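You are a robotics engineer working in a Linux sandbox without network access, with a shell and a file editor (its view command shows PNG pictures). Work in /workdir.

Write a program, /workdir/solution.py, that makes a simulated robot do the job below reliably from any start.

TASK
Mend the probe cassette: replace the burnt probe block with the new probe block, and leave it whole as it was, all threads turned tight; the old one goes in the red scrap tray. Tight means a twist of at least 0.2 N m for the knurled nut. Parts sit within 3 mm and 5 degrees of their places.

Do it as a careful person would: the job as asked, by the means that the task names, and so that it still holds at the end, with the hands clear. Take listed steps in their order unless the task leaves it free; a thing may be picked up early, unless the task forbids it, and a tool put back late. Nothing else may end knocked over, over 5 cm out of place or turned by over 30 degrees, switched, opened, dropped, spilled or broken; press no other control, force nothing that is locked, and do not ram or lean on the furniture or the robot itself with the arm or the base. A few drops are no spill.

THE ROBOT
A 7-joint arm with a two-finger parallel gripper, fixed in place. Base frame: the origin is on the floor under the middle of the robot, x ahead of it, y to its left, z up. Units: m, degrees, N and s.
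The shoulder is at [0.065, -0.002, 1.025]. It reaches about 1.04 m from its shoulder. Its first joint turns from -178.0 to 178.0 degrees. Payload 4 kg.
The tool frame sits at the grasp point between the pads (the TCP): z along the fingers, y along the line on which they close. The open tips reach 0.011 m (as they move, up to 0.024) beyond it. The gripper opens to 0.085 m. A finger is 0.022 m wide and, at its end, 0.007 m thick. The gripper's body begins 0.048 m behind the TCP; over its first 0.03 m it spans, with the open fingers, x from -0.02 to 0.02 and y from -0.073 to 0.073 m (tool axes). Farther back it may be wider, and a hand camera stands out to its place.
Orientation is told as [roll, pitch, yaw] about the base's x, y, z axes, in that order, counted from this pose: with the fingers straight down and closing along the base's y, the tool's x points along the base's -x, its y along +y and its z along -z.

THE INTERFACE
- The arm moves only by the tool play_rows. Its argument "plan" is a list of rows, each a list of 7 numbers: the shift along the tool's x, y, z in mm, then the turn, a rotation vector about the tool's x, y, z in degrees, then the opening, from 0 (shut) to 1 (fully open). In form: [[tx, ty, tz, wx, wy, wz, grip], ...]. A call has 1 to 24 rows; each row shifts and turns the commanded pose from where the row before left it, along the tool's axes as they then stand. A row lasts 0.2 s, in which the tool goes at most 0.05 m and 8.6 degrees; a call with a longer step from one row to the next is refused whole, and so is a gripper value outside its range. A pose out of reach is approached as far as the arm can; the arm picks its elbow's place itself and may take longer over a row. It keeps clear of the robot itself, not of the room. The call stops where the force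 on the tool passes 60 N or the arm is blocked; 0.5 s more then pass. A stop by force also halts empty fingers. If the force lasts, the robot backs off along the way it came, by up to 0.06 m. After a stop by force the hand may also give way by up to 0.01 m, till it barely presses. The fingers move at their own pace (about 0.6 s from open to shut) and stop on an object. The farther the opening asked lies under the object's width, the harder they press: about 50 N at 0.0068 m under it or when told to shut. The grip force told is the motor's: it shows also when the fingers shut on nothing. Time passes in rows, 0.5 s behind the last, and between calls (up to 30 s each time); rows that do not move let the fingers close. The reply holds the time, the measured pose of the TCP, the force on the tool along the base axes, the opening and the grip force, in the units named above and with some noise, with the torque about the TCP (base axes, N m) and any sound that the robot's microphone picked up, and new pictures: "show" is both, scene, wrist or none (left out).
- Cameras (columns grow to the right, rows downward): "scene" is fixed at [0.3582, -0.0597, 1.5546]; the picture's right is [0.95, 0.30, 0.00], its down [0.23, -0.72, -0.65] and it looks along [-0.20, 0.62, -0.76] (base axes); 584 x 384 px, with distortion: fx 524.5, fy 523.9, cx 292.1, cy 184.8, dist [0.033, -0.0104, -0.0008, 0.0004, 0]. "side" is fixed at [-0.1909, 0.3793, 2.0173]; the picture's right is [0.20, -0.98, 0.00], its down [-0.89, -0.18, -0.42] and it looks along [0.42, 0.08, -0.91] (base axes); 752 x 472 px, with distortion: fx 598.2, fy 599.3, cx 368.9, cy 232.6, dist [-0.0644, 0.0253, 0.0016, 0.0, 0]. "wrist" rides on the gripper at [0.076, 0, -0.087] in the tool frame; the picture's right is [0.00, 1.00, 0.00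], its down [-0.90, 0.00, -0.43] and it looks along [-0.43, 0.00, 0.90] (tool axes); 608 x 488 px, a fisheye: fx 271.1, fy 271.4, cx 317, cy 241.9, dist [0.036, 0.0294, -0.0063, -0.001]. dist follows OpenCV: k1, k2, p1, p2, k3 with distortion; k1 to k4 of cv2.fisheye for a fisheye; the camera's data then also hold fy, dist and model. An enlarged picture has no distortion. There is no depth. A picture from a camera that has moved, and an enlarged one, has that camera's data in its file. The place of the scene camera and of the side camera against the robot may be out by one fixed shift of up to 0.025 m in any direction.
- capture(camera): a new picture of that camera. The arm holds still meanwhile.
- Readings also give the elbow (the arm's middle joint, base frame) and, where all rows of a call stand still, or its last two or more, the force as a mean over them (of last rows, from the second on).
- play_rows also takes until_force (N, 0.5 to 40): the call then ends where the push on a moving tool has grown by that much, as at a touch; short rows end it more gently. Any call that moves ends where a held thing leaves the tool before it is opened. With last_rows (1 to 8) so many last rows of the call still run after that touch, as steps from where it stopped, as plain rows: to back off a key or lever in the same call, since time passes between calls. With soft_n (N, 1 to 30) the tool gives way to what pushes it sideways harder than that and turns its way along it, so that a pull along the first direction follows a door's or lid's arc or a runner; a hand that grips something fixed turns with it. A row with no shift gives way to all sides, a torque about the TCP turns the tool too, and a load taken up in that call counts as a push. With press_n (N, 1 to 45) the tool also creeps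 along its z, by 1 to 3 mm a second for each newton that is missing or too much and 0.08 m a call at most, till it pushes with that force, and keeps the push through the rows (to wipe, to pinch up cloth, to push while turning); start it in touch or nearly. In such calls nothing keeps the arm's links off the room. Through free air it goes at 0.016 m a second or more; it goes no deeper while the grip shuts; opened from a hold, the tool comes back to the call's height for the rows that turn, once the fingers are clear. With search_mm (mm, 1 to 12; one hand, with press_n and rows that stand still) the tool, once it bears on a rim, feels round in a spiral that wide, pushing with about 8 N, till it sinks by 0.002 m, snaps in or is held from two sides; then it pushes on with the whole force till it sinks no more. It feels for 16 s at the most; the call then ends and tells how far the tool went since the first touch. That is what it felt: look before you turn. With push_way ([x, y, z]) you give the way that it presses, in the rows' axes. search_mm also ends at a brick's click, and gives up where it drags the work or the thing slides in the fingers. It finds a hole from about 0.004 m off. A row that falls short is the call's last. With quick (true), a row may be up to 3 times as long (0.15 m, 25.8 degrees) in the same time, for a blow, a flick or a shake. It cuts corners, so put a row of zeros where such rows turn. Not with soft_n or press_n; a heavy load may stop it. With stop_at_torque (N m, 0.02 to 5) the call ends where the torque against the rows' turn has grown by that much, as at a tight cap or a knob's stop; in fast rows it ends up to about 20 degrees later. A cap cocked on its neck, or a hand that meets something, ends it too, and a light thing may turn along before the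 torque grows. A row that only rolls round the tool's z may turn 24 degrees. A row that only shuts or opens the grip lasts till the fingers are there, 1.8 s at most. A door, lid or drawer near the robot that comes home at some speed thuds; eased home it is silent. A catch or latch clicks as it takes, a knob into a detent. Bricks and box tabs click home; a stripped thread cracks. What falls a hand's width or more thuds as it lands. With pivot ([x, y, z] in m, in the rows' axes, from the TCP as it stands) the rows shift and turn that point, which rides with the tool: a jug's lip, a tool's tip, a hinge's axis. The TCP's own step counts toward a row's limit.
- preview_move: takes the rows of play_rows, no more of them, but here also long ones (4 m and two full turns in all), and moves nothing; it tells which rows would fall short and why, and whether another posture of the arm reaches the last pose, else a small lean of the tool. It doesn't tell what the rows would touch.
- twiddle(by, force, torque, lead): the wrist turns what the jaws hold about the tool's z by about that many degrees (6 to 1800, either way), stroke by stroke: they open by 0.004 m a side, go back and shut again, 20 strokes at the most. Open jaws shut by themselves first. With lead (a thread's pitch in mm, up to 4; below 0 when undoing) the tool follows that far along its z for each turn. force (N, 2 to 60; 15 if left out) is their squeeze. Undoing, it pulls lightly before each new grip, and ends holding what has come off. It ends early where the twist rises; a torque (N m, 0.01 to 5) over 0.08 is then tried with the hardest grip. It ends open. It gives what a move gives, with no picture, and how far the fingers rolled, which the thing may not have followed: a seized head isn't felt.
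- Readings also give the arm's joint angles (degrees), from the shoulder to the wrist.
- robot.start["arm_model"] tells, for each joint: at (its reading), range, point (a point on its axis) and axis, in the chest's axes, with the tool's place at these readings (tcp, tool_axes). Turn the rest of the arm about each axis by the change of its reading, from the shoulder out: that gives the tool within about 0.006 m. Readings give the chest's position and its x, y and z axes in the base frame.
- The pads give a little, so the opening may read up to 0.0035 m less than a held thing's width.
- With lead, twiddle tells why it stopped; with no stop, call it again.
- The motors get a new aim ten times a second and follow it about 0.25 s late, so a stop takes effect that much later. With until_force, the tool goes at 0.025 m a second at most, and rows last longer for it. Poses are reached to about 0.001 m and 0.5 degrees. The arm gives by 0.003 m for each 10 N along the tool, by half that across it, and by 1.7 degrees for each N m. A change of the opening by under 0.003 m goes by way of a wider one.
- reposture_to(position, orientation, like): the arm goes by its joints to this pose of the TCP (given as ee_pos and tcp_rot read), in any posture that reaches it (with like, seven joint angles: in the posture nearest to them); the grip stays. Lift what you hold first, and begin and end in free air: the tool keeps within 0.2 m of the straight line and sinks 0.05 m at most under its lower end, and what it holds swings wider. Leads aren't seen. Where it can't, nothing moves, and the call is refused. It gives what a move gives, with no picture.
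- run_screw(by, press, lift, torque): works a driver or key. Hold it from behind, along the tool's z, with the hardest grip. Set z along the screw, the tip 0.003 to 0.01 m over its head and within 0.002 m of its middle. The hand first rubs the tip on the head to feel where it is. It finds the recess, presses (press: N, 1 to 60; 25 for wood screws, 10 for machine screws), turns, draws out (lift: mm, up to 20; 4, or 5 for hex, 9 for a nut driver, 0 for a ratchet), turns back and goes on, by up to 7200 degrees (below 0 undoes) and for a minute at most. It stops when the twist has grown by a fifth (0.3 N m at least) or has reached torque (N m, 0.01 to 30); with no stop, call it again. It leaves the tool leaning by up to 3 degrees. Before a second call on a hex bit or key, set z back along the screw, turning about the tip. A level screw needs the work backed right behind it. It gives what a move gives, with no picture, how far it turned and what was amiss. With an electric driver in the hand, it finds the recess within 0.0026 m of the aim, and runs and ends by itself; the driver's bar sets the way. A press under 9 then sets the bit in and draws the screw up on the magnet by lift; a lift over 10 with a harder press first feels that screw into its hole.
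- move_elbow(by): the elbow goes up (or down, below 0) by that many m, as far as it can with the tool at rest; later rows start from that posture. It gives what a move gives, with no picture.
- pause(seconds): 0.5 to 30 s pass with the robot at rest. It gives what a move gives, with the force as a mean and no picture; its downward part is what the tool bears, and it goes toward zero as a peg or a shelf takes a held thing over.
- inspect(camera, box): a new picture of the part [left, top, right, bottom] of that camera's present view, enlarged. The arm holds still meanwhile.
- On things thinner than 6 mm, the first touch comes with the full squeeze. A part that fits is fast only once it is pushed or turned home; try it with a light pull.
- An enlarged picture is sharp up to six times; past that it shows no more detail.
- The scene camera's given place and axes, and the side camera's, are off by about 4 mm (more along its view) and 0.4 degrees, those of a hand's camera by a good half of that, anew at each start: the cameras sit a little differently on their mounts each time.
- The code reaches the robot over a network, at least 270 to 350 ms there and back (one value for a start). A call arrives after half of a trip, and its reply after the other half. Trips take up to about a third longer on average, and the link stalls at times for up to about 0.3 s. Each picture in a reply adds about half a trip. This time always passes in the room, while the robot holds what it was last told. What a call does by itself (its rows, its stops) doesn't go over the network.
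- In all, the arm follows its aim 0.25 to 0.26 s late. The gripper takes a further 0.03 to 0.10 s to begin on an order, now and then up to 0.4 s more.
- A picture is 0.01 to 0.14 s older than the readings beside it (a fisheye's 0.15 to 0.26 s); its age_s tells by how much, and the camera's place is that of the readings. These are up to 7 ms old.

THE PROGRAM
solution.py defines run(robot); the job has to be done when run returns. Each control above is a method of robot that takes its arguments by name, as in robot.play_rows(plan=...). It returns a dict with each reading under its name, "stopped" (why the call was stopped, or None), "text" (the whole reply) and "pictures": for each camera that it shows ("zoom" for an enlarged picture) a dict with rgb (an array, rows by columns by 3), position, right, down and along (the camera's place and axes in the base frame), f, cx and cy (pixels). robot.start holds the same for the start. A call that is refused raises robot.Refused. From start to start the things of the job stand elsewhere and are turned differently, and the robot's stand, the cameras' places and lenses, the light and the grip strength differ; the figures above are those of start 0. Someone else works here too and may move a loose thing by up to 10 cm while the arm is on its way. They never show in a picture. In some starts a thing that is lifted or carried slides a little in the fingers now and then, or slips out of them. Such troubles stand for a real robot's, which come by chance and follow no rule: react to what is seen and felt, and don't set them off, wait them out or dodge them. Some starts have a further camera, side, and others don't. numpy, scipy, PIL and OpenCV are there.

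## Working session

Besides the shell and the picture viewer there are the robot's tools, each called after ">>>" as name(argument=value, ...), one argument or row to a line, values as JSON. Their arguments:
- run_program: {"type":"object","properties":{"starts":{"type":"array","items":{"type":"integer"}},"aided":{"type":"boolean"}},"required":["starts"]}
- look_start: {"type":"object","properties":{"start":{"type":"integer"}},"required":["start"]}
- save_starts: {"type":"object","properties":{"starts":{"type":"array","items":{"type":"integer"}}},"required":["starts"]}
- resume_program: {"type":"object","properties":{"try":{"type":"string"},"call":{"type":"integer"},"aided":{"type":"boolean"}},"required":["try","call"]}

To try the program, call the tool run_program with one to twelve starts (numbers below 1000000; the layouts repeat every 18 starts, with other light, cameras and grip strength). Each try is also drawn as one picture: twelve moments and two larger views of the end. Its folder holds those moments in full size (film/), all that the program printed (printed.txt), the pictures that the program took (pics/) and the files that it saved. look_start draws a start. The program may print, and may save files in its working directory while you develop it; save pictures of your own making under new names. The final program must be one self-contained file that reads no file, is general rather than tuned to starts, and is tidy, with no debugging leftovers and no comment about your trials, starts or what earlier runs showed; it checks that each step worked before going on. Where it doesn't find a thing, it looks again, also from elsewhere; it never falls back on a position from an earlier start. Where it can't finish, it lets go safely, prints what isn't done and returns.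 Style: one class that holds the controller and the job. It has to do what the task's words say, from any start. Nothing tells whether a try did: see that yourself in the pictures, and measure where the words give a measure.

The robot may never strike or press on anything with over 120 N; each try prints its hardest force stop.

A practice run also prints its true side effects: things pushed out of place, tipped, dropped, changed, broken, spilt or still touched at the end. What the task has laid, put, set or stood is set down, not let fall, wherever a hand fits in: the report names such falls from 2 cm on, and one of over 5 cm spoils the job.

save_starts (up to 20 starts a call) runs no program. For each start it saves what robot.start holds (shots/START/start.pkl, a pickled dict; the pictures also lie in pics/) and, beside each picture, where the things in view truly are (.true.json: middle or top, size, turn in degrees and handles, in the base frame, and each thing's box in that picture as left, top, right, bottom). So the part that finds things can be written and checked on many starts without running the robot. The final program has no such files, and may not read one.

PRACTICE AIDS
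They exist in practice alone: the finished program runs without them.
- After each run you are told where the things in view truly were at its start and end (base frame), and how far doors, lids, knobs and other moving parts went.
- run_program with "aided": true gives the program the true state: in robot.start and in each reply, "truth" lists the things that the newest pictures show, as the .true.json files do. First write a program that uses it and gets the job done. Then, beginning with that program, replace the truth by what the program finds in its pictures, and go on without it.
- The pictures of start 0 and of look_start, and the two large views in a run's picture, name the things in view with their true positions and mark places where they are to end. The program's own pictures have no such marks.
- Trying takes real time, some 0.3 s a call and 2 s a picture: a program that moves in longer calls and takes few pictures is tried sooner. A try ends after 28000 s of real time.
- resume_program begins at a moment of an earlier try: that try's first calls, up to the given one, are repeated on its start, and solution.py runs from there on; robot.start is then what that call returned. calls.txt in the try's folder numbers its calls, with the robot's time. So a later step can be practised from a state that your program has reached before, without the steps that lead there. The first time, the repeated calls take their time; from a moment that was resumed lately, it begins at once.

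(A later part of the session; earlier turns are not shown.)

```bash
cd /workdir/dev; sed -n 1,470p p2.py
```

```text
# ---------------------------------------------------------------- the things of the job

SEAT, SCRAP, ASIDE = "in its place", "in the scrap tray", "aside"
UPRIGHT, ON_SIDE, ON_END, INVERTED = RESTS = [
    pose(turn=turn) for turn in ((0, 0, 0), (0, -90, 0), (90, 0, 0), (180, 0, 0))]
FIXED = 0.01
FREE, HELD = (3, 3, 3, 6, 6, 4), (3, 1, 3, 1, 6, 1)
LEVEL, FLAT = (3, 3, 3, FIXED, FIXED, 4), (3, 3, FIXED, FIXED, FIXED, 4)
SUNK = (FIXED, 1, 3, FIXED, FIXED, 4)


def grips_of(sides, height, bites, leans):
    """Ways to hold a part: across each (bearing, width) of sides, the tips a bite past that height."""
    return [Record(width=width * MM, cost=rank * 0.6 + abs(lean) / 200, floor=MM,
                   tool=hand_pose((0, 0, height * MM), heading) @ pose(turn=(0, lean, 0))
                   @ pose((0, 0, bite * MM - tip_reach(width * MM))))
            for (heading, width), (rank, bite), lean in itertools.product(sides, enumerate(bites), leans)]


def thing(name, body, colour, period=180, seat=(0, 0), clear=0, grips=()):
    """A thing of the job. period is its symmetry in degrees; seat is its x and z in the cassette, and
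    clear the height from which it is free of it. at is its pose while known and at rest."""
    return Record(name=name, body=body, colour=colour, period=period, grips=grips, at=None, last=None,
                  seat=pose((seat[0] * MM, 0, seat[1] * MM)), rise=(clear - seat[1] + 4) * MM)


def block_at(name, x):
    sides = [(0, 32), (180, 32), (90, 20), (-90, 20)]
    return thing(name, BLOCK, "pale", 180, (x, BLOCK_SEAT), POCKET_RIM,
                 grips_of(sides, 17, (7, 4, 1), range(-180, 180, 10)))


def nut_at(x):
    sides = [(heading, 25.1) for heading in range(0, 360, 30)]
    return thing("knurled nut", NUT, "warm", 30, (x, THREAD_START), STUD_TIP,
                 grips_of(sides, 12.5, (8, 4, 1), range(-180, 180, 10)))


def plate_at(name, body, colour, width, z, bite):
    return thing(name, body, colour, 180, (0, z), STUD_TIP,
                 grips_of([(0, width), (180, width)], 4, (bite, bite - 2), (0, -10, 10)))


def rest_of(T):
    """The resting attitude that is nearest to this pose."""
    return max(RESTS, key=lambda rest: rest[2, :3] @ T[2, :3])


def resting(body, attitude, centre, level):
    """The body in this attitude, standing on the level, with its centre over the given point."""
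    T = pose(centre - apply(attitude, body.centre)) @ attitude
    return raised(T, level - heights(body, T).min())


def twins(part, T):
    """The poses in which the part looks the same."""
    return [T @ flat((0, 0, 0), yaw) for yaw in range(0, 360, part.period)]


class Mender:
    """The controller and the job."""

    CELL, CELLS = 4 * MM, 300
    SWING = 240
    NUT_WIDTH, NUT_OPEN = 25.1 * MM, 36 * MM
    TIGHT, LEAST_TIGHT = 0.36, 0.25

    def __init__(self, robot):
        self.robot = robot
        self.held = self.hold = self.across = None
        self.note(robot.start)
        self.order = STROKE
        arm = robot.start["arm_model"]
        joints, tcp = np.array(arm["point"]), np.array(arm["tcp"])
        self.shoulder = robot.start["chest position"] + joints[1] @ np.array(robot.start["chest axes"])
        self.arm_length = np.linalg.norm(joints[3] - joints[1]) + np.linalg.norm(joints[5] - joints[3])
        self.hand_length = np.linalg.norm(tcp - joints[5])
        self.lens = view_of(robot.start["pictures"]["wrist"])
        self.mount, self.cast = inverse(self.tool) @ self.lens.T, bench_tint(self.lens)
        self.bench = self.ground = self.clutter = self.corner = None

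        self.base = thing("cassette", BASE, "pale")
        self.tray = thing("scrap tray", TRAY, "red", 90)
        self.new = block_at("new probe block", 0)
        self.blocks = [block_at("old probe block", x) for x in POCKETS]
        self.retainer = plate_at("retainer plate", RETAINER, "dark", 44, RETAINER_SEAT, 2.5)
        self.guide = plate_at("guide plate", GUIDE, "warm", 52, GUIDE_SEAT, 2.2)
        self.nuts = [nut_at(x) for x in STUDS]
        self.things = [self.base, self.tray, self.new, *self.blocks, self.retainer, self.guide, *self.nuts]
        self.burnt = None

    # ------------------------------------------------------------ the job

    def work(self):
        first, second = self.nuts
        steps = [("find the cassette, the new block and the tray", self.survey),
                 ("take the first nut off", lambda: self.bring(first, ASIDE)),
                 ("take the second nut off", lambda: self.bring(second, ASIDE)),
                 ("take the guide plate off", lambda: self.bring(self.guide, ASIDE)),
                 ("take the retainer plate off", lambda: self.bring(self.retainer, ASIDE)),
                 ("tell the burnt block", self.examine_cassette),
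                 ("put the burnt block in the tray", lambda: self.bring(self.burnt, SCRAP)),
                 ("seat the new block", lambda: self.bring(self.new, SEAT)),
                 ("put the retainer plate back", lambda: self.bring(self.retainer, SEAT)),
                 ("put the guide plate back", lambda: self.bring(self.guide, SEAT)),
                 ("tighten the first nut", lambda: self.fasten(first)),
                 ("tighten the second nut", lambda: self.fasten(second)),
                 ("check the whole", self.final_check)]
        try:
            while steps:
                steps[0][1]()
                print("done:", steps.pop(0)[0])
        except (RuntimeError, self.robot.Refused) as trouble:
            print(f"Stopped: {trouble}. Not done: {'; '.join(name for name, _ in steps)}.")
        try:
            self.stand_clear()
        except (RuntimeError, self.robot.Refused) as trouble:
            print(f"The hand could not be cleared: {trouble}.")

    def survey(self):
        self.find_cassette()
        self.calibrate()
        for part in (*self.blocks, self.retainer, self.guide, *self.nuts):
            part.at = part.last = self.base.at @ part.seat
        for nut in self.nuts:
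            nut.at = raised(nut.at, (NUT_SEAT - THREAD_START) * MM)
        self.corner = self.base.at[:3, 3] - np.array([1, 1, 0]) * self.CELL * self.CELLS / 2
        self.ground = np.zeros((self.CELLS, self.CELLS), np.int8)
        self.seek(self.tray)
        self.seek(self.new)

    def examine_cassette(self):
        """Measures the opened cassette again and tells which of its blocks is burnt."""
        along = min(twins(self.base, self.base.at), key=lambda T: abs(self.twist(hand_pose(T[:3, 3], bearing(T[:, 0])))))
        centre = apply(self.base.at, BASE.centre)
        for turn in (0, 90, -90):
            self.go(self.viewpoint(centre, 0.12, bearing(along[:, 0]) + turn))
            view = self.look(centre, 0.115)
            fit = fit_edges(view, BASE, self.base.at, self.in_sight(self.base), FLAT)
            lights = [crown_light(view, fit.at @ block.seat) for block in self.blocks]
            if fit.support > 0.6 and min(lights) < 0.6 * np.median(lights):
                self.base.at = fit.at
                for block in self.blocks:
                    block.at = block.last = fit.at @ block.seat
                self.burnt = self.blocks[int(np.argmin(lights))]
                self.burnt.name, self.new.seat = "burnt probe block", self.burnt.seat
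                return
        raise RuntimeError("no block of the cassette looks burnt")

    def fasten(self, nut):
        for _ in range(4):
            self.bring(nut, SEAT)
            if self.screw_down(nut) and 0 < self.on_stud(nut) < NUT_SEAT + 2:
                return
        raise RuntimeError("a nut does not turn tight")

    def final_check(self):
        self.go(self.viewpoint(apply(self.base.at, WHOLE.centre), 0.16, self.home(self.base.at) + 45))
        if not all(self.measure(part) and self.lies(part, SEAT) for part in (self.guide, *self.nuts)):
            raise RuntimeError("the cassette does not look whole")
        self.seek(self.tray)
        self.measure(self.burnt)
        self.bring(self.burnt, SCRAP)

    def stand_clear(self):
        """Sets down whatever is held and lifts the open hand away."""
        if self.held:
            self.lower(self.tool[2, 3] - self.bench, 4 * MM)
            self.held = None
            self.set_fingers(self.opening + 0.012)
        if self.bench is not None:
            self.move(raised(self.over(self.tool), 0.02))
        self.set_fingers(STROKE)

    # ------------------------------------------------------------ moving

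    def note(self, reply):
        """Takes in a reply's readings, and notices when the held part has gone."""
        self.reading, self.opening, self.settled = reply, reply["gripper_width"], False
        self.tool = np.eye(4)
        self.tool[:3, :3] = Rotation.from_euler("xyz", reply["tcp_rot"], degrees=True).as_matrix() * [-1, 1, -1]
        self.tool[:3, 3] = reply["ee_pos"]
        if self.held and self.opening < self.order + 3 * MM:
            print(f"the {self.held.name} slipped out of the fingers")
            self.held.last, self.held = self.tool @ self.hold, None

    def play(self, steps, rest=0, **options):
        """Plays steps (a shift in mm and a turn each), then still rows. Tells whether all of them ran."""
        grip = float(np.clip(self.order / STROKE, 0, 1))
        plan = [[*map(float, step), grip] for step in [*steps, *np.zeros((rest, 6))]]
        for first in range(0, len(plan), 24):
            self.note(self.robot.play_rows(plan=plan[first:first + 24], **options))
            if self.reading["stopped"]:
                return False
        return True

    def set_fingers(self, opening):
        self.order = opening
        self.play([], rest=1)

    def home(self, T):
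        """The heading at which the last joint stands in the middle of its range."""
        return bearing(self.shoulder - T[:3, 3])

    def twist(self, T):
        """About what the last joint reads with the tool at this pose."""
        return wrap(heading_and_lean(T)[0] - self.home(T))

    def stretch(self, T):
        """How far the wrist would be from the shoulder, less the arm's length."""
        return np.linalg.norm(T[:3, 3] - T[:3, 2] * self.hand_length - self.shoulder) - self.arm_length

    def reaches(self, T):
        return -0.42 < self.stretch(T) < -0.006 and abs(self.twist(T)) < 155

    def move(self, *goals, rest=0, **options):
        """Moves along straight lines from the measured pose, turning the way that the last joint allows."""
        here, steps = self.tool, []
        joint = self.reading["joint angles"][-1]
        twist = joint + wrap(self.twist(here) - joint)
        for goal in goals:
            (heading, lean), end_lean = heading_and_lean(here), heading_and_lean(goal)[1]
            turn = self.twist(goal) - twist + wrap(self.home(goal) - self.home(here))
            start, way = here[:3, 3], goal[:3, 3] - here[:3, 3]
            count = int(max(np.linalg.norm(way) / 0.035, (abs(turn) + np.linalg.norm(end_lean - lean)) / 8)) + 1
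            for share in np.arange(1, count + 1) / count:
                there = hand_pose(start + way * share, heading + turn * share, lean + (end_lean - lean) * share)
                step, here = inverse(here) @ there, there
                steps.append([*step[:3, 3] / MM, *turn_of(step)])
            twist = self.twist(goal)
        return self.play(steps, rest, **options)

    def shift(self, way, step=0.035, **options):
        count = int(np.linalg.norm(way) / step) + 1
        return self.play([[*way @ self.tool[:3, :3] / MM / count, 0, 0, 0]] * count, **options)

    def lower(self, depth, step, force=4):
        """Goes straight down by depth, or till something is touched."""
        return depth < MM / 2 or self.shift(-UP * depth, step, until_force=force)

    def align(self, goal, within=0.35 * MM):
        """Brings the tool to a nearby pose as exactly as the arm allows."""
        if not close(self.tool, goal, 3 * MM, 1):
            self.move(goal, rest=1)
        for _ in range(4):
            if close(self.tool, goal, within, within * 700):
                break
            error = inverse(self.tool) @ goal
            self.play([0.7 * np.r_[error[:3, 3] / MM, turn_of(error)].clip(-4, 4)])

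    def hand_bodies(self, T, opening):
        load = [(self.held.body, T @ self.hold)] if self.held else []
        return [(fingers(opening), T), *load]

    def over(self, T, load=()):
        """The tool pose, lifted so that the hand and its load pass over all that is on the bench."""
        if self.bench is None:
            return T
        top = max([self.bench + STUD_TIP * MM] + [heights(*body).max() for body in self.standing()])
        bodies = [*self.hand_bodies(T, self.NUT_WIDTH), (WRIST, T), *load]
        return raised(T, max(0, top + 0.01 - min(heights(*body).min() for body in bodies)))

    def travel(self, goal):
        """Goes up, across and down to a pose. Tells whether the hand got there with its load."""
        load = self.held
        path = [self.over(self.tool), self.over(goal), goal]
        distance, angle = apart(self.tool, goal)
        if distance > 3 * MM or angle > 1:
            self.move(*[T for T, before in zip(path, [self.tool] + path) if max(apart(T, before)) > 1e-4], rest=2)
        return self.held is load and apart(self.tool, goal)[0] < 0.01

    def go(self, goal):
        """Travels with the fingers wide open, in another posture of the arm if need be."""
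        if not self.held and self.order != STROKE:
            self.move(self.over(self.tool))
            self.order = STROKE
        if self.travel(goal):
            return
        self.shift(UP * 0.03)
        rotation = Rotation.from_matrix(goal[:3, :3] * [-1, 1, -1]).as_euler("xyz", degrees=True)
        self.note(self.robot.reposture_to(position=raised(goal, 0.03)[:3, 3].tolist(), orientation=rotation.tolist()))
        if not self.travel(goal):
            raise RuntimeError("the arm does not get to its goal")

    def viewpoint(self, target, depth, heading, lean=0, aside=0.0):
        """A tool pose from which the hand camera sees the target past the fingers, depth beyond the
        TCP. The hand leans outward as far as the arm's reach needs it."""
        ahead = self.mount[0, 3] - (depth - self.mount[2, 3]) * np.tan(np.radians(10))
        T = hand_pose(target, heading) @ pose(turn=(0, lean, 0)) @ pose((-ahead, -aside, -depth))
        axis = np.cross(target - self.shoulder, UP)
        for _ in range(12):
            if self.stretch(T) < -0.02:
                break
            T = turned(T, target, 4 * axis / np.linalg.norm(axis))
        return T

    # ------------------------------------------------------------ seeing

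    def picture(self, call, **arguments):
        if not self.settled:
            self.play([], rest=3)
            self.settled = True
        view = view_of(*call(camera="wrist", **arguments)["pictures"].values())
        view.tool, view.T = self.tool, self.tool @ self.mount
        return view

    def capture(self):
        return self.picture(self.robot.capture)

    def look(self, centre, half):
        """An enlarged picture of all within half of the centre."""
        self.lens.T = self.tool @ self.mount
        size = np.array(self.lens.rgb.shape[1::-1])
        reach = np.clip(np.arctan2(half, np.linalg.norm(centre - self.lens.T[:3, 3])) * self.lens.K[0, 0], 30, 200)
        middle = project(self.lens, centre)[0].clip(reach + 1, size - reach - 2)
        return self.picture(self.robot.inspect, box=[int(v) for v in (*middle - reach, *middle + reach)])

    def standing(self, but=None):
        return [(part.body, part.at) for part in self.things if part.at is not None and part is not but]

    def in_sight(self, but=None):
        """All bodies that may hide something."""
        hand = self.hand_bodies(self.tool, self.opening)
        return self.standing(but) + (hand[:1] if but is self.held else hand)

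    def lookouts(self):
        """Sets of pictures in which to search for the cassette: those of the start, then new ones."""
        yield [view_of(picture) for picture in self.robot.start["pictures"].values()]
        height, facing = self.robot.start["ee_pos"][2], self.home(self.tool) + 180
        for turn in (0, -40, 40, -80, 80, -120, 120):
            place = apply(flat([*self.shoulder[:2], height], facing + turn), (0.45, 0, 0))
            if self.travel(hand_pose(place, facing + turn + 180)):
                yield [self.capture(), view_of(self.robot.capture(camera="scene")["pictures"]["scene"])]

    def sightings(self, views):
        found = [entry for view in views for entry in cassette_sightings(view, bench_tint(view))]
        return [T for misfit, T in sorted(found, key=lambda entry: entry[0])
                if misfit < 0.04 and np.linalg.norm(T[:3, 3] - self.shoulder) < self.arm_length + 0.25]

    def see_whole(self, guess, reach):
        """The closed cassette's pose as the hand camera shows it, and that picture."""
        centre, others = apply(guess, WHOLE.centre), self.in_sight()
        view = self.look(centre, 0.115)
        guesses = [turned(raised(guess, up), centre, (0, 0, yaw)) for yaw in (-3, 0, 3) for up in (-0.008, 0, 0.008)]
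        fits = [fit_edges(view, WHOLE, T, others, FREE) for T in slide_to_edges(view, WHOLE, guesses, others, reach)[:4]]
        best = max((fit for fit in fits if fit.support > 0.6), key=lambda fit: fit.support, default=None)
        return best and best.at, view

    def find_cassette(self):
        for views in self.lookouts():
            for guess in self.sightings(views)[:2]:
                centre = apply(guess, LID.centre)
                if not self.travel(self.viewpoint(centre, max(0.23, self.tool[2, 3] - centre[2]), self.home(guess))):
                    continue
                view = self.capture()
                self.cast = bench_tint(view)
                for closer in self.sightings([view])[:2]:
                    found = self.see_whole(closer, 0.02)[0]
                    if found is not None:
                        self.base.at = flat(found[:3, 3], bearing(found[:, 0]))
                        return
        raise RuntimeError("the cassette is not to be seen")

    def calibrate(self):
        """Sees the cassette from several sides, and so finds both its pose and the camera's on the hand."""
        start, self.base.at = self.base.at, None
        centre, home, seen = apply(start, LID.centre), self.home(start), []
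        for turn, depth, lean, aside in ((-90, 0.11, 20, 0.03), (-90, 0.12, -20, -0.03), (0, 0.11, 0, 0),
                                         (90, 0.17, 0, 0.04), (90, 0.11, 20, -0.03), (90, 0.12, -20, 0)):
            self.go(self.viewpoint(centre, depth, home + turn, lean, aside))
            found, view = self.see_whole(start, 0.03)
            if found is not None:
                seen.append((view.tool, apply(inverse(view.T) @ found, WHOLE.corners)))
        if len(seen) < 4:
            raise RuntimeError("the cassette cannot be measured")

        def unknowns(x):
            return self.mount @ pose(x[:3] * MM, x[3:6]), start @ flat(x[6:9] * MM, x[9])

        def misfit(x):
            mount, cassette = unknowns(x)
            pairs = [(apply(inverse(tool @ mount) @ cassette, WHOLE.corners), points) for tool, points in seen]
            angles = [(a[:, :2] / a[:, 2:] - b[:, :2] / b[:, 2:]).ravel() for a, b in pairs]
            return np.r_[np.concatenate(angles) / 0.002, x[:3] / 3, x[3:6] / 0.5]

        self.mount, self.base.at = unknowns(least_squares(misfit, np.zeros(10), loss="soft_l1").x)
        self.bench = self.base.at[2, 3]

    def leeway(self, view, T):
        """How far a pose that was found in one picture may be out along the line of sight."""
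        return 0.017 * np.linalg.norm(T[:3, 3] - view.T[:3, 3])

    def recognise(self, view, part, guesses, reach, spread=FREE, axes=np.eye(4), tries=4):
        """The part's fit to the picture, found from these guesses; None if it is not there."""
        others, mask = self.in_sight(part), colours(view, self.cast)[part.colour]
        fits = [fit_edges(view, part.body, guess, others, spread, axes)
                for guess in slide_to_edges(view, part.body, guesses, others, reach)[:tries]]
        for fit in sorted(fits, key=lambda fit: -fit.merit):
            if (fit.support > 0.62 and heights(part.body, fit.at).min() > self.bench - 2 * self.leeway(view, fit.at)
                    and fit.support > 0.82 - 0.4 * colour_share(view, mask, part.body, fit.at, others)):
                return fit
        return None

    def keep(self, view, part, fit):
        """Notes where a part was seen: exactly level, and on its stud or on its floor, if that suits
        the picture too."""
        body, found = part.body, fit.at
        if abs(found[2, 2]) < 0.7:
            found = max(twins(part, found), key=lambda T: T[2, :2].max())
        elif part.last is not None:
            found = min(twins(part, found), key=lambda T: apart(T, part.last)[1])
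        rest, centre, seat = rest_of(found), apply(found, body.centre), self.base.at @ part.seat
        attitude = flat((0, 0, 0), bearing((found @ inverse(rest))[:, 0])) @ rest
        level, spread = pose(centre - apply(attitude, body.centre)) @ attitude, LEVEL
        sight, to_seat = sight_line(view, centre), (seat - level)[:3, 3] * (1, 1, 0)
        seated = np.linalg.norm(to_seat) < 4 * MM
        floor = seat[2, 3] if seated else self.bench + TRAY_FLOOR * MM * self.in_tray(part, found)
        gap = heights(body, level).min() - floor
        if seated and body is NUT:
            level, spread = pose(sight * (to_seat @ sight) / (sight @ sight - 0.97)) @ level, SUNK
        elif -2 < gap / self.leeway(view, level) < 1:
            level, spread = pose(-gap * sight) @ level, FLAT
        if apart(level, found)[1] < 8:
            exact = fit_edges(view, body, level, self.in_sight(part), spread, flat(centre, bearing(sight)), NARROW)
            found = exact.at if exact.support > fit.support - 0.15 else found
        part.at = part.last = found

    def measure(self, part):
        """Looks at a part where it is believed to be. If it is not there, its place is unknown."""
        if part.at is None:
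            return False
        centre, radius = apply(part.at, part.body.centre), part.body.radius
        view = self.look(centre, 1.2 * radius + 0.015)
        guesses = [turned(part.at, centre, (0, 0, yaw)) for yaw in np.arange(-15, 16, 3)]
        fit, part.at = self.recognise(view, part, guesses, 0.5 * radius + 0.004), None
        if fit:
            self.keep(view, part, fit)
        return bool(fit)

    def stations(self, part):
        """Viewpoints for a search: over where the part was last, then round about the cassette."""
        offsets = [(0, 0), (-0.2, 0), (0.2, 0), (0, 0), (-0.35, 0), (0.35, 0)]
        targets = [apply(self.base.at, (x, y, 0)) for x, y in offsets]
        if part.last is not None:
            targets[:0] = [np.array([*part.last[:2, 3], self.bench])] * 2
        for target, turn in zip(targets, itertools.cycle((0, 90, -90))):
            yield self.viewpoint(target, 0.24, self.home(flat(target)) + turn)

    def leads(self, view, part):
        """Places where a patch of the part's colour and size shows, nearest to its last place first."""
        alike = [(other.body, other.at) for other in self.things if other.at is not None and other.colour == part.colour]
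        known = cv2.dilate(np.uint8(cover(view, alike + self.hand_bodies(self.tool, self.opening))), np.ones((5, 5)))
        mask = cv2.morphologyEx(np.uint8(colours(view, self.cast)[part.colour] & (known == 0)), cv2.MORPH_OPEN, np.ones((3, 3)))
        footprint, places = np.prod(np.ptp(part.body.corners, axis=0)[:2]), []
        for outline in blobs(mask, 20):
            points = on_level(view, outline, self.bench + part.body.centre[2])
            middle = np.array([*cv2.minAreaRect(points[:, :2].astype(np.float32))[0], points[0, 2]])
            if (0.2 < cv2.contourArea(points[:, :2].astype(np.float32)) / footprint < 4
                    and self.clutter[self.cell_of(middle)] < part.body.radius + 0.015
                    and np.linalg.norm(middle - view.T[:3, 3]) < 1.7 * (view.T[2, 3] - self.bench)):
                places.append(middle)
        near = (self.base.at if part.last is None else part.last)[:3, 3]
        return sorted(places, key=lambda place: np.linalg.norm(place - near))[:3]

    def identify(self, part, place, reach, attitudes):
        """Looks closely at a place for the part, lying in any of these attitudes at any yaw."""
        body = part.body
        view = self.look(place, 1.1 * body.radius + reach)
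```

```bash
cd /workdir/dev; sed -n 471,1100p p2.py
```

```text
        levels = [self.bench]
        if np.linalg.norm(place - self.base.at[:3, 3]) < BASE.radius + 0.03:
            levels += [self.bench + z * MM for z in (BLOCK_SEAT, 32, NUT_SEAT)]
        guesses = []
        for attitude, level in itertools.product(attitudes, levels):
            height = apply(resting(body, attitude, place, level), body.centre)[2]
            centre = on_level(view, project(view, place), height)[0]
            period = part.period if abs(attitude[2, 2]) > 0.99 else 360
            guesses += [resting(body, flat((0, 0, 0), yaw) @ attitude, centre, level)
                        for yaw in np.arange(0, period, 3 if body.radius > 0.05 else 7.5)]
        fit = self.recognise(view, part, guesses, reach, tries=12)
        if not fit or (part is self.new and fit.at[2, 2] > 0.9 and crown_light(view, fit.at) < 0.4):
            return False
        self.keep(view, part, fit)
        return True

    def seek(self, part):
        """Finds a part whose place is unknown, from one viewpoint after another."""
        part.at = None
        attitudes = RESTS if part.body.radius < 0.05 else [UPRIGHT]
        for station in self.stations(part):
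            if self.held:
                if not self.travel(station):
                    continue
            else:
                self.go(station)
            view = self.capture()
            self.chart(view)
            for place in self.leads(view, part):
                if self.identify(part, place, 0.4 * part.body.radius + 0.008, attitudes):
                    return
            if part.last is not None:
                place = np.array([*apply(part.last, part.body.centre)[:2], self.bench + 0.025])
                if self.identify(part, place, 0.04, attitudes):
                    return
        raise RuntimeError(f"the {part.name} is not to be found")

    # ------------------------------------------------------------ the chart of the bench

    def cell_of(self, points):
        cells = np.rint((points - self.corner)[..., :2] / self.CELL).astype(int).clip(0, self.CELLS - 1)
        return cells[..., 0], cells[..., 1]

    def cell_places(self, stride=1):
        index = np.arange(0, self.CELLS, stride)
        return self.corner + np.stack(np.meshgrid(index, index, [0], indexing="ij"), -1)[:, :, 0] * self.CELL

    def chart(self, view):
        """Notes where bare bench shows (1) and where something unknown does (-1)."""
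        places, eye = self.cell_places(), view.T[:3, 3]
        pixels = project(view, places).reshape(self.CELLS, self.CELLS, 2)
        known = cv2.dilate(np.uint8(cover(view, self.in_sight())), np.ones((7, 7)))
        bare = cv2.medianBlur(np.uint8(colours(view, self.cast)["bench"]), 5)
        seen = (in_picture(view, pixels) & (sample(known, pixels) == 0)
                & (np.linalg.norm(pixels - view.K[:2, 2], axis=2) < 0.46 * view.rgb.shape[1])
                & (np.linalg.norm(places - eye, axis=2) < 1.7 * (eye[2] - self.bench)))
        self.ground[seen] = np.where(sample(bare, pixels) > 0.5, 1, -1)[seen]
        self.ground[self.footprints()] = 0
        inner, outer = (cv2.distanceTransform(np.uint8(mask), cv2.DIST_L2, 5) for mask in (self.ground < 0, self.ground >= 0))
        self.clutter = (inner - outer) * self.CELL

    def footprints(self, but=None):
        mask = np.zeros(self.ground.shape, np.uint8)
        for body, T in self.standing(but):
            cells = np.stack(self.cell_of(apply(T, body.corners))[::-1], 1).astype(np.int32)
            cv2.fillConvexPoly(mask, cv2.convexHull(cells), 1)
        return mask > 0

    def free_places(self, part, attitude):
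        """Poses on bare bench where the part can be set down with room around it, best first."""
        room = cv2.distanceTransform(np.uint8((self.ground > 0) & ~self.footprints(part)), cv2.DIST_L2, 5) * self.CELL
        body, places = part.body, self.cell_places(4).reshape(-1, 3)
        if body.radius < 0.05:
            yaws, room = range(0, 360, 30), room[self.cell_of(places)] - body.radius
        else:
            yaws = [bearing(self.base.at[:, 0])]
            outline = apply(flat((0, 0, 0), yaws[0]), body.frame[::3])
            room = room[self.cell_of(places[:, None] + outline)].min(1)
        out = np.linalg.norm((places - self.shoulder)[:, :2], axis=1)
        cost = (np.linalg.norm(places - part.last[:3, 3], axis=1) + 4 * (0.045 - room).clip(0)
                + 2 * (out - self.arm_length + 0.14).clip(0) + 2 * (0.4 - out).clip(0))
        best = [i for i in np.argsort(cost) if room[i] > 0.02][:16]
        return [(cost[i] * 20, resting(body, flat((0, 0, 0), yaw) @ attitude, places[i], self.bench))
                for i in best for yaw in yaws]

    # ------------------------------------------------------------ planning

    def strain(self, T):
        """What speaks against a tool pose: lean, twist, stretch, and the hand over unknown things,
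        which are taken to rise steeply from their borders."""
        corners = apply(T, np.vstack([WRIST.corners, fingers(0.05).corners]))
        intrusion = (2 * self.clutter[self.cell_of(corners)] - corners[:, 2] + self.bench).max()
        return ((180 - tilt_of(T)) / 10 + (self.twist(T) / 120) ** 2
                + max(0, self.stretch(T) + 0.035) * 100 + max(0, intrusion + 0.04) * 100)

    def opening_for(self, part, at, grip):
        """How wide the fingers can open round the part at this pose; None if the hand does not fit."""
        T = at @ grip.tool
        if not (self.reaches(T) and self.reaches(raised(self.over(T, [(part.body, at)]), 0.01))):
            return None
        if min(heights(body, T).min() for body in (fingers(grip.width), WRIST)) < self.bench + grip.floor:
            return None
        near = [(body, B) for body, B in self.standing(part)
                if np.linalg.norm(apply(B, body.centre) - T[:3, 3]) < body.radius + 0.15]
        for opening in (grip.width + 0.014, grip.width + 0.008):
            if all(gap_between(hand, T, *other) > 1.2 * MM
                   for hand in (fingers(opening), fingers(grip.width), WRIST) for other in near):
                return opening
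        return None

    def aims(self, part, where):
        """Sets of (cost, pose) to which the part may be taken, each with the lean allowed there: first
        those that end the errand, then places on the bench, from which it can be gripped anew."""
        if where == SEAT:
            seat = self.base.at @ part.seat
            yield SEAT, 21, [(0, T) for T in (twins(part, seat) if part.body.radius < 0.05 else [seat])]
        if where == SCRAP:
            yield SCRAP, 35, [(np.hypot(x, y) / 15, self.tray.at @ flat(np.array([x, y, TRAY_FLOOR]) * MM, yaw))
                              for x, y in itertools.product((0, -20, 20), repeat=2) for yaw in range(0, 360, 30)]
        for attitude in RESTS if part.body.radius < 0.05 else [UPRIGHT]:
            yield ASIDE, 61, self.free_places(part, attitude)

    def best_aim(self, part, grip, lean, goals):
        if goals and 180 - tilt_of(goals[0][1] @ grip.tool) < lean:
            goals = [(cost, T) for cost, T in goals if self.reaches(T @ grip.tool)]
            for _, goal in sorted(goals, key=lambda entry: entry[0] + self.strain(entry[1] @ grip.tool))[:30]:
                opening = self.opening_for(part, goal, grip)
                if opening:
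                    return goal, opening
        return None

    def choose_grip(self, part, where):
        """The best grip with which the part can be both taken and brought on its way."""
        steep = 5 if self.on_stud(part) else 61
        grips = [grip for grip in part.grips
                 if 180 - tilt_of(part.at @ grip.tool) < steep and abs((part.at @ grip.tool)[2, 1]) < 0.6]
        grips.sort(key=lambda grip: grip.cost + self.strain(part.at @ grip.tool) + 5 * abs((part.at @ grip.tool)[2, 1]))
        openings = functools.lru_cache(None)(lambda index: self.opening_for(part, part.at, grips[index]))
        for _, lean, goals in self.aims(part, where):
            for index, grip in enumerate(grips):
                if goals and 180 - tilt_of(goals[0][1] @ grip.tool) < lean and openings(index):
                    if self.best_aim(part, grip, lean, goals):
                        return grip, openings(index)
        raise RuntimeError(f"the {part.name} cannot be gripped where it lies")

    def choose_goal(self, part, where):
        grip = Record(tool=inverse(self.hold), width=self.opening, floor=-2 * MM)
        for kind, lean, goals in self.aims(part, where):
            aim = self.best_aim(part, grip, lean, goals)
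            if aim:
                return kind, *aim
        raise RuntimeError(f"there is no place for the {part.name}")

    def on_stud(self, part):
        """The height in mm at which a nut sits on its stud; 0 if it does not."""
        if part.body is not NUT or part.at is None or tilt_of(part.at) > 8:
            return 0
        offset = apply(inverse(self.base.at @ part.seat), part.at[:3, 3]) / MM
        height = THREAD_START + offset[2]
        return max(height, NUT_SEAT) if np.hypot(*offset[:2]) < 3 and GUIDE_SEAT - 3 < height < THREAD_START + 3 else 0

    def in_tray(self, part, T):
        if self.tray.at is None or part is self.tray:
            return False
        return np.abs(apply(inverse(self.tray.at) @ T, part.body.corners)[:, :2]).max() < (TRAY_INSIDE / 2 + 3) * MM

    def lies(self, part, where):
        """Whether the part was last seen where it should be."""
        if part.at is None or tilt_of(part.at) > 5:
            return False
        if where == ASIDE:
            return part.at[2, 3] < self.bench + 2 * MM and gap_between(part.body, part.at, BASE, self.base.at) > 0.01
        if where == SCRAP:
            return self.in_tray(part, part.at) and part.at[2, 3] < self.bench + (TRAY_FLOOR + 4) * MM
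        if part.body is NUT:
            return self.on_stud(part) > 0
        return any(close(T, self.base.at @ part.seat, 2.5 * MM, 4) for T in twins(part, part.at))

    # ------------------------------------------------------------ handling

    def bring(self, part, where):
        """Takes the part there, however often it has to be found or gripped anew."""
        for _ in range(12):
            if part.at is None:
                self.seek(part)
            if where == SCRAP and self.tray.at is None:
                self.seek(self.tray)
            if self.lies(part, where):
                return
            if self.pick(part, where):
                self.put(part, where)
        raise RuntimeError(f"the {part.name} does not get {where}")

    def above(self, part, at, T, margin):
        """The tool pose drawn back, square to the line of the fingers, till they clear the part's top."""
        up = UP - T[:3, 1] * T[2, 1]
        lift = heights(part.body, at).max() + margin - heights(fingers(self.NUT_WIDTH), T).min()
        return pose(up / up[2] * lift) @ T

    def enclose(self, part, T, opening):
        """Lowers the open fingers round the part. Tells whether nothing was in the way."""
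        self.order = opening
        ready = self.above(part, part.at, T, 4 * MM)
        self.move(ready, rest=1)
        self.align(ready, 0.6 * MM)
        if not self.shift(T[:3, 3] - self.tool[:3, 3], 3 * MM, until_force=4) and self.tool[2, 3] > T[2, 3] + 2 * MM:
            self.move(ready)
            return False
        self.align(T, 0.5 * MM)
        return True

    def pick(self, part, where):
        """Looks at the part from just above, grips it and lifts it. Tells whether it is in the hand."""
        grip, opening = self.choose_grip(part, where)
        believed = part.at
        self.go(self.over(self.above(part, believed, believed @ grip.tool, 0.025)))
        self.chart(self.capture())
        if not self.measure(part):
            return False
        at = part.at = min(twins(part, part.at), key=lambda T: apart(T, believed)[1])
        if not close(at, believed, 6 * MM, 16 if self.on_stud(part) else 6):
            return False
        if self.on_stud(part):
            return self.unscrew(part)
        if not self.enclose(part, at @ grip.tool, opening):
            return False
        self.set_fingers(grip.width - 0.01)
        if -3.5 * MM < self.opening - grip.width < 2.5 * MM:
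            self.take(part, inverse(self.tool) @ at, grip.tool[:3, 1])
            self.see_load(standing=True)
            height = self.tool[2, 3]
            if self.shift(UP * (part.rise + 4 * MM), 3 * MM, until_force=12) or not self.held:
                return self.held is part
            self.lower(self.tool[2, 3] - height, 2 * MM, 12)
        self.let_go(part, at, opening)
        return False

    def take(self, part, hold, across):
        """Notes that the fingers hold the part, square to its direction across."""
        self.held, self.across, part.at = part, across, None
        self.hold = self.squared(hold)

    def squared(self, hold):
        turn = np.degrees(np.cross(hold[:3, :3] @ self.across, (0, 1, 0)))
        return turned(hold, apply(hold, self.held.body.centre), turn) if np.linalg.norm(turn) < 5 else hold

    def let_go(self, part, at, opening):
        """Opens the fingers, draws them back, and looks how the part lies."""
        self.held, part.at, part.last = None, at, at
        self.set_fingers(opening)
        clear = self.above(part, at, self.tool, 4 * MM)
        self.move(clear)
        self.order = STROKE
        self.move(self.over(self.above(part, at, clear, 0.025)))
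        self.measure(part)

    def see_load(self, standing=False):
        """Measures how the held part sits between the fingers, and tells whether that worked. One
        picture is vague in depth, so the plainest account that suits it is taken: the part keeps its
        height while it still stands, and later can only have slid down."""
        part = self.held
        view = part and self.look(apply(self.tool @ self.hold, part.body.centre), part.body.radius + 0.012)
        if not self.held:
            return False
        body, believed, others = part.body, self.tool @ self.hold, self.in_sight(part)
        axes = flat((0, 0, 0), bearing(self.tool[:, 1]) + 90)
        way, spread = (axes[:3, 0], FLAT) if standing else (-UP, SUNK)
        plain = max((fit_edges(view, body, pose(way * slide * MM) @ believed, others, spread, axes, NARROW)
                     for slide in (0, 1.5, -1.5, 3, -3, 4.5, 6, 7.5, 9, 10.5, 12)), key=lambda fit: fit.support)
        pads = np.array([0, 0, tip_reach(self.opening) - 6 * MM])
        guesses = [self.tool @ pose((0, 0, slide * MM)) @ turned(self.hold, pads, (0, pitch, 0))
                   for slide in (0, -5, 5, 10) for pitch in (0, -3, 3, -7, 7, -12, 12, -18, 18, -27, 27, -38, 38)]
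        fit = self.recognise(view, part, guesses, 0.012, HELD, self.tool, tries=8)
        if plain.support > (fit.support - 0.1 if fit else 0.62):
            fit = plain
        if fit:
            self.hold = self.squared(inverse(self.tool) @ fit.at)
        return bool(fit)

    def put(self, part, where):
        """Carries the held part to its goal, or to a place on the bench, and sets it down by feel."""
        self.see_load()
        for attempt in range(10):
            if not self.held:
                return
            kind, goal, opening = self.choose_goal(part, where if attempt < 5 else ASIDE)
            mouth = raised(goal, {SEAT: part.rise, SCRAP: (TRAY_RIM + 6) * MM, ASIDE: 0.01}[kind])
            before, T = self.hold, mouth @ inverse(self.hold)
            if not (self.travel(self.over(T)) and self.tray_stays(kind) and self.lower(self.tool[2, 3] - T[2, 3], 5 * MM)):
                self.see_load()
                continue
            seen = self.see_load()
            if not self.held or not close(before, self.hold, 3 * MM, 4) or (kind == SEAT and not seen):
                continue
            self.align(mouth @ inverse(self.hold), (0.35 if kind == SEAT else 2) * MM)
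            if self.set_down(goal, kind):
                return self.let_go(part, self.tool @ self.hold, opening)
            if self.held:
                self.shift(UP * max(0, mouth[2, 3] - (self.tool @ self.hold)[2, 3]), 3 * MM, until_force=15)
                if kind == ASIDE:
                    self.ground[self.cell_of(apply(goal, part.body.frame))] = -1
        if self.held:
            raise RuntimeError(f"the {part.name} cannot be set down")

    def tray_stays(self, kind):
        """Before something goes into the tray: tells whether the tray still is where it was."""
        if kind != SCRAP:
            return True
        believed = self.tray.at
        if not self.measure(self.tray):
            self.seek(self.tray)
            return False
        return apart(believed, self.tray.at)[0] < 5 * MM

    def set_down(self, goal, kind):
        """Lowers the held part till it bears. Tells whether it then stands at the goal's height."""
        def short():
            return (self.tool @ self.hold)[2, 3] - goal[2, 3]

        self.lower(short() + 5 * MM, (1.2 if kind == SEAT else 2) * MM)
        if self.held and kind == SEAT and short() > 2 * MM:
            self.play([], rest=4, press_n=5, search_mm=2, push_way=(-self.tool[2, :3]).tolist())
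        return bool(self.held) and short() < (2 if kind == SEAT else 4) * MM

    # ------------------------------------------------------------ threads

    def roll(self, angle, opening, lead=0.0, **options):
        """Sets the fingers, then turns them about the tool's axis: clockwise from above for angles
        over zero, following a thread of this lead."""
        count = int(np.ceil(abs(angle) / 24))
        steps = [np.zeros(6)] * (opening != self.order) + [np.array([0, 0, lead / 360, 0, 0, 1]) * angle / max(count, 1)] * count
        self.order = opening
        return self.play(steps, rest=1, **options)

    def over_stud(self, nut, height, way):
        """Lowers the fingers round a nut at this height on its stud, at two flats and wound back for a
        turn this way. Returns that tool pose; None if something was in the way."""
        nut.at = flat([*(self.base.at @ nut.seat)[:2, 3], self.bench + height * MM], bearing(nut.at[:, 0]))
        grip = min(nut.grips, key=lambda grip: grip.cost)
        start = min((T @ grip.tool for T in twins(nut, nut.at)), key=lambda T: abs(self.twist(T) - way * self.SWING / 2))
        self.go(self.over(self.above(nut, nut.at, start, 0.016)))
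        return start if self.enclose(nut, start, self.NUT_OPEN) else None

    def stroke(self, start, way, **options):
        """One stroke on a nut: back to the start with open fingers, grip, turn."""
        self.roll(self.twist(self.tool) - self.twist(start), self.NUT_OPEN)
        self.align(start, 1.2 * MM)
        return self.roll(way * self.SWING, self.NUT_WIDTH - 8 * MM, PITCH, **options)

    def unscrew(self, nut):
        """Undoes a nut till a light pull lifts it off. Tells whether it is in the hand."""
        height, lead = self.on_stud(nut), PITCH * self.SWING / 360
        due = max(1, round((THREAD_START - height) / lead))
        start = self.over_stud(nut, height, -1)
        if start is None:
            return False
        hold = inverse(start) @ nut.at
        for count in range(due + 6):
            self.stroke(raised(start, min(count, due) * lead * MM), -1)
            if count + 1 >= due and self.opening > self.order + 3 * MM:
                level = self.tool[2, 3]
                self.take(nut, hold, hold[1, :3])
                if self.shift(UP * (nut.rise + 2 * MM), 2 * MM, until_force=6) or not self.held:
                    return self.held is nut
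                self.held = None
                self.shift(UP * (level - self.tool[2, 3]))
        self.let_go(nut, self.tool @ hold, self.NUT_OPEN)
        return False

    def screw_down(self, nut):
        """Runs a nut down its stud and tightens it. Tells whether the twist was reached."""
        loose = self.on_stud(nut) > (NUT_SEAT + THREAD_START) / 2
        start = self.over_stud(nut, NUT_SEAT + 1, 1)
        if start is None:
            return False
        if loose:
            self.stroke(start, 1, press_n=3)
        for _ in range(12):
            if not self.stroke(start, 1, stop_at_torque=0.12):
                break
        twist = self.tighten()
        print(f"nut turned to {twist:.2f} N m")
        self.let_go(nut, flat(nut.at[:3, 3], heading_and_lean(self.tool)[0]), self.NUT_OPEN)
        return twist > self.LEAST_TIGHT

    def tighten(self):
        """Turns the nut on in small steps, with the hardest grip. Returns the twist reached."""
        self.roll(-30 * ((self.SWING / 2 - self.twist(self.tool)) // 30), self.NUT_OPEN)
        twists, most = [0.0, 0.0], 0.0
        while most < self.TIGHT and self.twist(self.tool) > -self.SWING / 2 and len(twists) < 45:
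            self.roll(8 if most < 0.15 else 3, 0.0, PITCH)
            twists.append(self.reading["ft_torque"][2])
            most = max(most, float(np.median(twists[-3:])))
        return most


def run(robot):
    Mender(robot).work()
```

```bash
cd /workdir/dev; cat dbg.py; cat build.sh; cat ed.py; cat mont.py; cat v2.py; ls /workdir; ls /workdir/* | head -80
```

```text
# ======== development only ========
import time as _time, pickle as _pickle, traceback as _tb
np.set_printoptions(suppress=True, linewidth=200, precision=2)
_S = Record(n=0, me=None, truth={}, calls=0)
def _p(T, ref=None):
    if T is None: return 'None'
    return f"[{T[0,3]*1000:.1f} {T[1,3]*1000:.1f} {T[2,3]*1000:.1f}] yaw {bearing(T[:,0]):.1f} tilt {tilt_of(T):.1f}"
def _h(H):
    T = inverse(H); return f"tcp-in-part {T[:3,3]*1000} z {T[:3,2]*57.3} y {T[:3,1]*57.3}"
def _log(*a): print(f"{_S.me.reading['clock'] if _S.me else 0:7.1f} #{_S.calls}", *a)
def _overlay(v, items, others, text):
    im = np.ascontiguousarray(v.rgb[..., ::-1].clip(0, 255).astype(np.uint8))
    for body, T in items:
        if T is not None:
            for p in visible_edges(v, body, T, others)[1]: cv2.circle(im, tuple(np.round(p * 16).astype(int)), 14, (255, 0, 255), -1, cv2.LINE_AA, 4)
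    cv2.putText(im, text, (4, 18), 0, 0.6, (0, 255, 0), 2)
    _S.n += 1; cv2.imwrite(f'ov_{_S.n:03d}.jpg', im); return _S.n
def _wrap(name, after=None, before=None):
    f = getattr(Mender, name)
    def g(self, *a, **k):
        if before: before(self, *a, **k)
        t = _time.process_time(); r = f(self, *a, **k)
        if after: after(self, r, _time.process_time() - t, *a, **k)
        return r
    setattr(Mender, name, g)
def _play(self, r, t, steps, rest=0, **k):
    d = self.reading
    if d['stopped'] or k or max(map(abs, d['force'])) > 6:
        _log('   play', len(steps), k, 'tcp', np.array(d['ee_pos']) * 1000, 'F', d['force'], 'Tz', d['ft_torque'][2], 'w', d['gripper_width'], d['grip_force'], 'STOP ' + d['stopped'][:150] if d['stopped'] else '', ('sound ' + str(d.get('sound'))) if d.get('sound') else '')
def _note(self, r, t, reply):
    _S.me = self
    extra = [l for l in reply['text'].split('\n') if any(w in l.lower() for w in ('sound', 'heard', 'thud', 'crack', 'click'))]
    if extra: _log('   SOUND', extra)
def _truth(name, T):
    ts = [t for t in _S.truth if 'centre' in t and t['name'].split()[-2:] == name.split()[-2:] and (name.startswith('old') or t['name'] == name or 'tray' in name)]
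    ts.sort(key=lambda t: np.linalg.norm(np.array(t['centre']) - T[:3, 3]))
    return ' '.join(f"{np.array(t['centre'])*1000} {t['yaw']} {t.get('tilt')}" for t in ts[:1])
def _rec(self, r, t, view, part, guesses, reach, *a, **k):
    others = self.in_sight(part); T = r and r.at
    if T is None:
        c = slide_to_edges(view, part.body, guesses, others, reach)
        T = fit_edges(view, part.body, c[0], others, FREE).at if c else guesses[0]
    s = fit_edges(view, part.body, T, others, (.01,) * 6, widths=(1,)).support; c = colour_share(view, colours(view, self.cast)[part.colour], part.body, T, others)
    n = _overlay(view, [(part.body, T)], others, f"{_S.n+1} {part.name} {'ok' if r is not None else 'NO'} {s:.2f} {c:.2f}")
    _log(f"  see ov{n} {part.name} {'ok' if r is not None else 'NO'} s {s:.2f} c {c:.2f} n {len(guesses)} {t:.1f}s", _p(T), 'centre', apply(T, part.body.centre) * 1000, 'TRUE ' + _truth(part.name, T) if _S.truth else '')
    if SAVE_VIEWS or r is None:
        _pickle.dump(dict(view=Record(**{**vars(view), 'rgb': view.rgb.astype(np.float16)}), name=part.name, guess=guesses[len(guesses) // 2], found=r, opening=self.opening, cast=self.cast, bench=self.bench, things=[(q.name, q.at) for q in self.things], hold=self.hold, held=self.held and self.held.name), open(f'v_{n:03d}.pkl', 'wb'))
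def _whole(self, r, t, guess, reach):
    T = guess if r[0] is None else r[0]; s = fit_edges(r[1], WHOLE, T, self.in_sight(), (.01,) * 6, widths=(1,)).support
    _log('  whole ov', _overlay(r[1], [(WHOLE, T)], self.in_sight(), 'whole'), f'{s:.2f}', _p(r[0]))
def _chart(self, r, t, view):
    im = np.uint8(self.ground.astype(int) * 100 + 120); im[self.footprints()] = 60
    cv2.imwrite('chart.png', np.hstack([cv2.resize(im, (488, 488), interpolation=0)[..., None].repeat(3, 2), np.uint8(view.rgb[..., ::-1].clip(0, 255))]))
SAVE_VIEWS = False
_wrap('play', _play); _wrap('note', _note); _wrap('recognise', _rec); _wrap('see_whole', _whole); _wrap('chart', _chart)
_wrap('keep', lambda s, r, t, v, p, f: _log('     kept', _p(p.at), 'centre', apply(p.at, p.body.centre) * 1000))
_wrap('calibrate', lambda s, r, t: _log('CAL cassette', _p(s.base.at), 'mount', (s.mount - CAMERA_MOUNT)[:3, 3] * 1000, turn_of(inverse(CAMERA_MOUNT) @ s.mount)))
_wrap('examine_cassette', lambda s, r, t: _log('EXAM cassette', _p(s.base.at), s.burnt.seat[0, 3]))
_wrap('choose_grip', lambda s, r, t, p, w: _log(f'GRIP {p.name} -> {w}: w {r[0].width*1000:.0f} open {r[1]*1000:.0f} cost {r[0].cost:.2f} lean {180 - tilt_of(p.at @ r[0].tool):.0f} twist {s.twist(p.at @ r[0].tool):.0f} strain {s.strain(p.at @ r[0].tool):.1f} {t:.1f}s'))
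_wrap('choose_goal', lambda s, r, t, p, w: _log(f'GOAL {p.name} {r[0]}', _p(r[1]), 'rel', apply(inverse(s.base.at), r[1][:3, 3])[:2] * 1000, f'lean {180 - tilt_of(r[1] @ inverse(s.hold)):.0f} twist {s.twist(r[1] @ inverse(s.hold)):.0f} strain {s.strain(r[1] @ inverse(s.hold)):.1f} {t:.1f}s'))
_wrap('see_load', lambda s, r, t, **k: s.held and _log('  load', r, _h(s.hold), 'centre', apply(s.tool @ s.hold, s.held.body.centre) * 1000))
_wrap('set_down', lambda s, r, t, goal, kind: _log('  set_down', r, kind, 'off', apply(inverse(goal), (s.tool @ s.hold)[:3, 3]) * 1000))
_wrap('seek', before=lambda s, p: _log('SEEK', p.name))
_wrap('pick', lambda s, r, t, p, w: _log('  pick', r, 'width', s.opening, s.reading['grip_force']))
_wrap('stroke', lambda s, r, t, start, way, **k: k or _log('  stroke', (s.tool - start)[:3, 3] * 1000, 'F', s.reading['force'], 'w', s.opening, s.reading['grip_force'], 'J', s.reading['joint angles']))
_wrap('roll', lambda s, r, t, angle, opening, *a, **k: opening == 0 and _log('  tight', angle, s.reading['ft_torque'][2], s.opening, s.reading['grip_force']))
0 and _wrap('align', lambda s, r, t, goal, within=0.35 * MM: (apart(s.tool, goal)[0] > within or apart(s.tool, goal)[1] > 0.6) and _log('   align left', (goal - s.tool)[:3, 3] * 1000, round(apart(s.tool, goal)[1], 2)))
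class _Robot:
    def __init__(s, r): s._r = r; s.start = r.start; s.Refused = r.Refused
    def __getattr__(s, n):
        f = getattr(s._r, n)
        def g(**k):
            _S.calls += 1; r = f(**k)
            if r.get('pictures') and 'truth' in r: _S.truth = r['truth']
            return r
        return g
_run = run
def run(robot):
    t = _time.time()
    try: _run(_Robot(robot))
    except Exception: print(_tb.format_exc())
    _log('END real', round(_time.time() - t))
#!/bin/bash
cd /workdir
if [ "$1" = final ]; then cat dev/p1.py dev/p2.py > solution.py; else cat dev/p1.py dev/p2.py dev/dbg.py $@ > solution.py; fi
python -c "import solution" && wc -l solution.py; rm -rf __pycache__
import os
os.chdir('/workdir/dev')
class F:
    def __init__(s, n): s.n = n; s.t = open(n).read()
    def rep(s, a, b):
        assert s.t.count(a) == 1, (s.t.count(a), a)
        s.t = s.t.replace(a, b); return s
    def between(s, a, b, new):
        assert s.t.count(a) == 1, (s.t.count(a), a)
        i = s.t.index(a); j = s.t.index(b, i + 1); s.t = s.t[:i] + new + s.t[j:]; return s
    def save(s): open(s.n, 'w').write(s.t)
p1, p2, dbg = F('p1.py'), F('p2.py'), F('dbg.py')
def save():
    for f in (p1, p2, dbg): f.save()
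import sys, cv2, numpy as np, pickle
def load(f):
    if f.endswith('.pkl'):
        d = pickle.load(open(f, 'rb')); return list(d['pictures'].values())[0]['rgb'][..., ::-1]
    return cv2.imread(f)
out, cols, W = sys.argv[1], int(sys.argv[2]), int(sys.argv[3])
ims = [load(f) for f in sys.argv[4:]]
ims = [cv2.resize(i, (W, int(i.shape[0] * W / i.shape[1])), interpolation=cv2.INTER_AREA) for i in ims]
H = max(i.shape[0] for i in ims)
ims = [np.pad(i, ((0, H - i.shape[0]), (0, 0), (0, 0))) for i in ims]
while len(ims) % cols: ims.append(np.zeros_like(ims[0]))
cv2.imwrite(out, np.vstack([np.hstack(ims[i:i + cols]) for i in range(0, len(ims), cols)]))
import pickle, sys, json, glob, time
sys.path.insert(0, '/workdir/dev')
from p1 import *
np.set_printoptions(suppress=True, linewidth=200, precision=2)
def load(f):
    d = pickle.load(open(f, 'rb')); p = list(d['pictures'].values())[0]; v = view_of(p); v.raw = p['rgb']; v.told = v.T
    v.tool = v.told @ inverse(CAMERA_MOUNT); v.opening = d['arm']['gripper_width'] if 'arm' in d else 0.085
    return v
def overlay(v, items, others=(), k=1):
    im = cv2.resize(np.ascontiguousarray(v.rgb[..., ::-1].astype(np.uint8)), None, fx=k, fy=k, interpolation=cv2.INTER_CUBIC)
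    for body, T in items:
        for p in visible_edges(v, body, T, others)[1]: cv2.circle(im, tuple(np.round(((p + 0.5) * k - 0.5) * 16).astype(int)), 14, (255, 0, 255), -1, cv2.LINE_AA, 4)
    return im
def tile(ims, cols):
    H = max(i.shape[0] for i in ims); W = max(i.shape[1] for i in ims)
    ims = [np.pad(i, ((0, H - i.shape[0]), (0, W - i.shape[1]), (0, 0))) for i in ims]
    while len(ims) % cols: ims.append(np.zeros_like(ims[0]))
    return np.vstack([np.hstack(ims[i:i + cols]) for i in range(0, len(ims), cols)])
PAL = dict(bench=(255, 120, 0), dark=(60, 60, 60), pale=(255, 255, 255), red=(0, 0, 255), brown=(20, 80, 150), gold=(0, 220, 255))
def paint(v, cast):
    im = np.zeros(v.rgb.shape, np.uint8); im[:] = (0, 90, 0)
    for k, m in colours(v, cast).items(): im[m] = PAL[k]
    return im
dev
pics
runs
shots
solution.py
start0
/workdir/solution.py

/workdir/dev:
base.py
build.sh
dbg.py
dims.py
e1.py
e2.py
e3.py
e4.py
e5.py
e6.py
e7.py
e8.py
e9.py
ed.py
geo.py
geo_old.py
m1.py
m2.py
m3.py
m4.py
m5.py
mont.py
p1.py
p2.py
v2.py
viz.py

/workdir/pics:

/workdir/runs:
002_start8
003_start8
004_start8
005_start8
006_start8
007_start8
008_start8
009_start8
010_start8
011_start8
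012_start8
013_start11
013_start3
013_start7
013_start9
014_start7
015_start0
015_start1
015_start10
015_start11
015_start12
015_start13
015_start16
015_start17
015_start2
015_start4
015_start5
015_start6

/workdir/shots:
0
1
10
11
12
13
14
15
16
17
2
3
4
5
6
7
8
```

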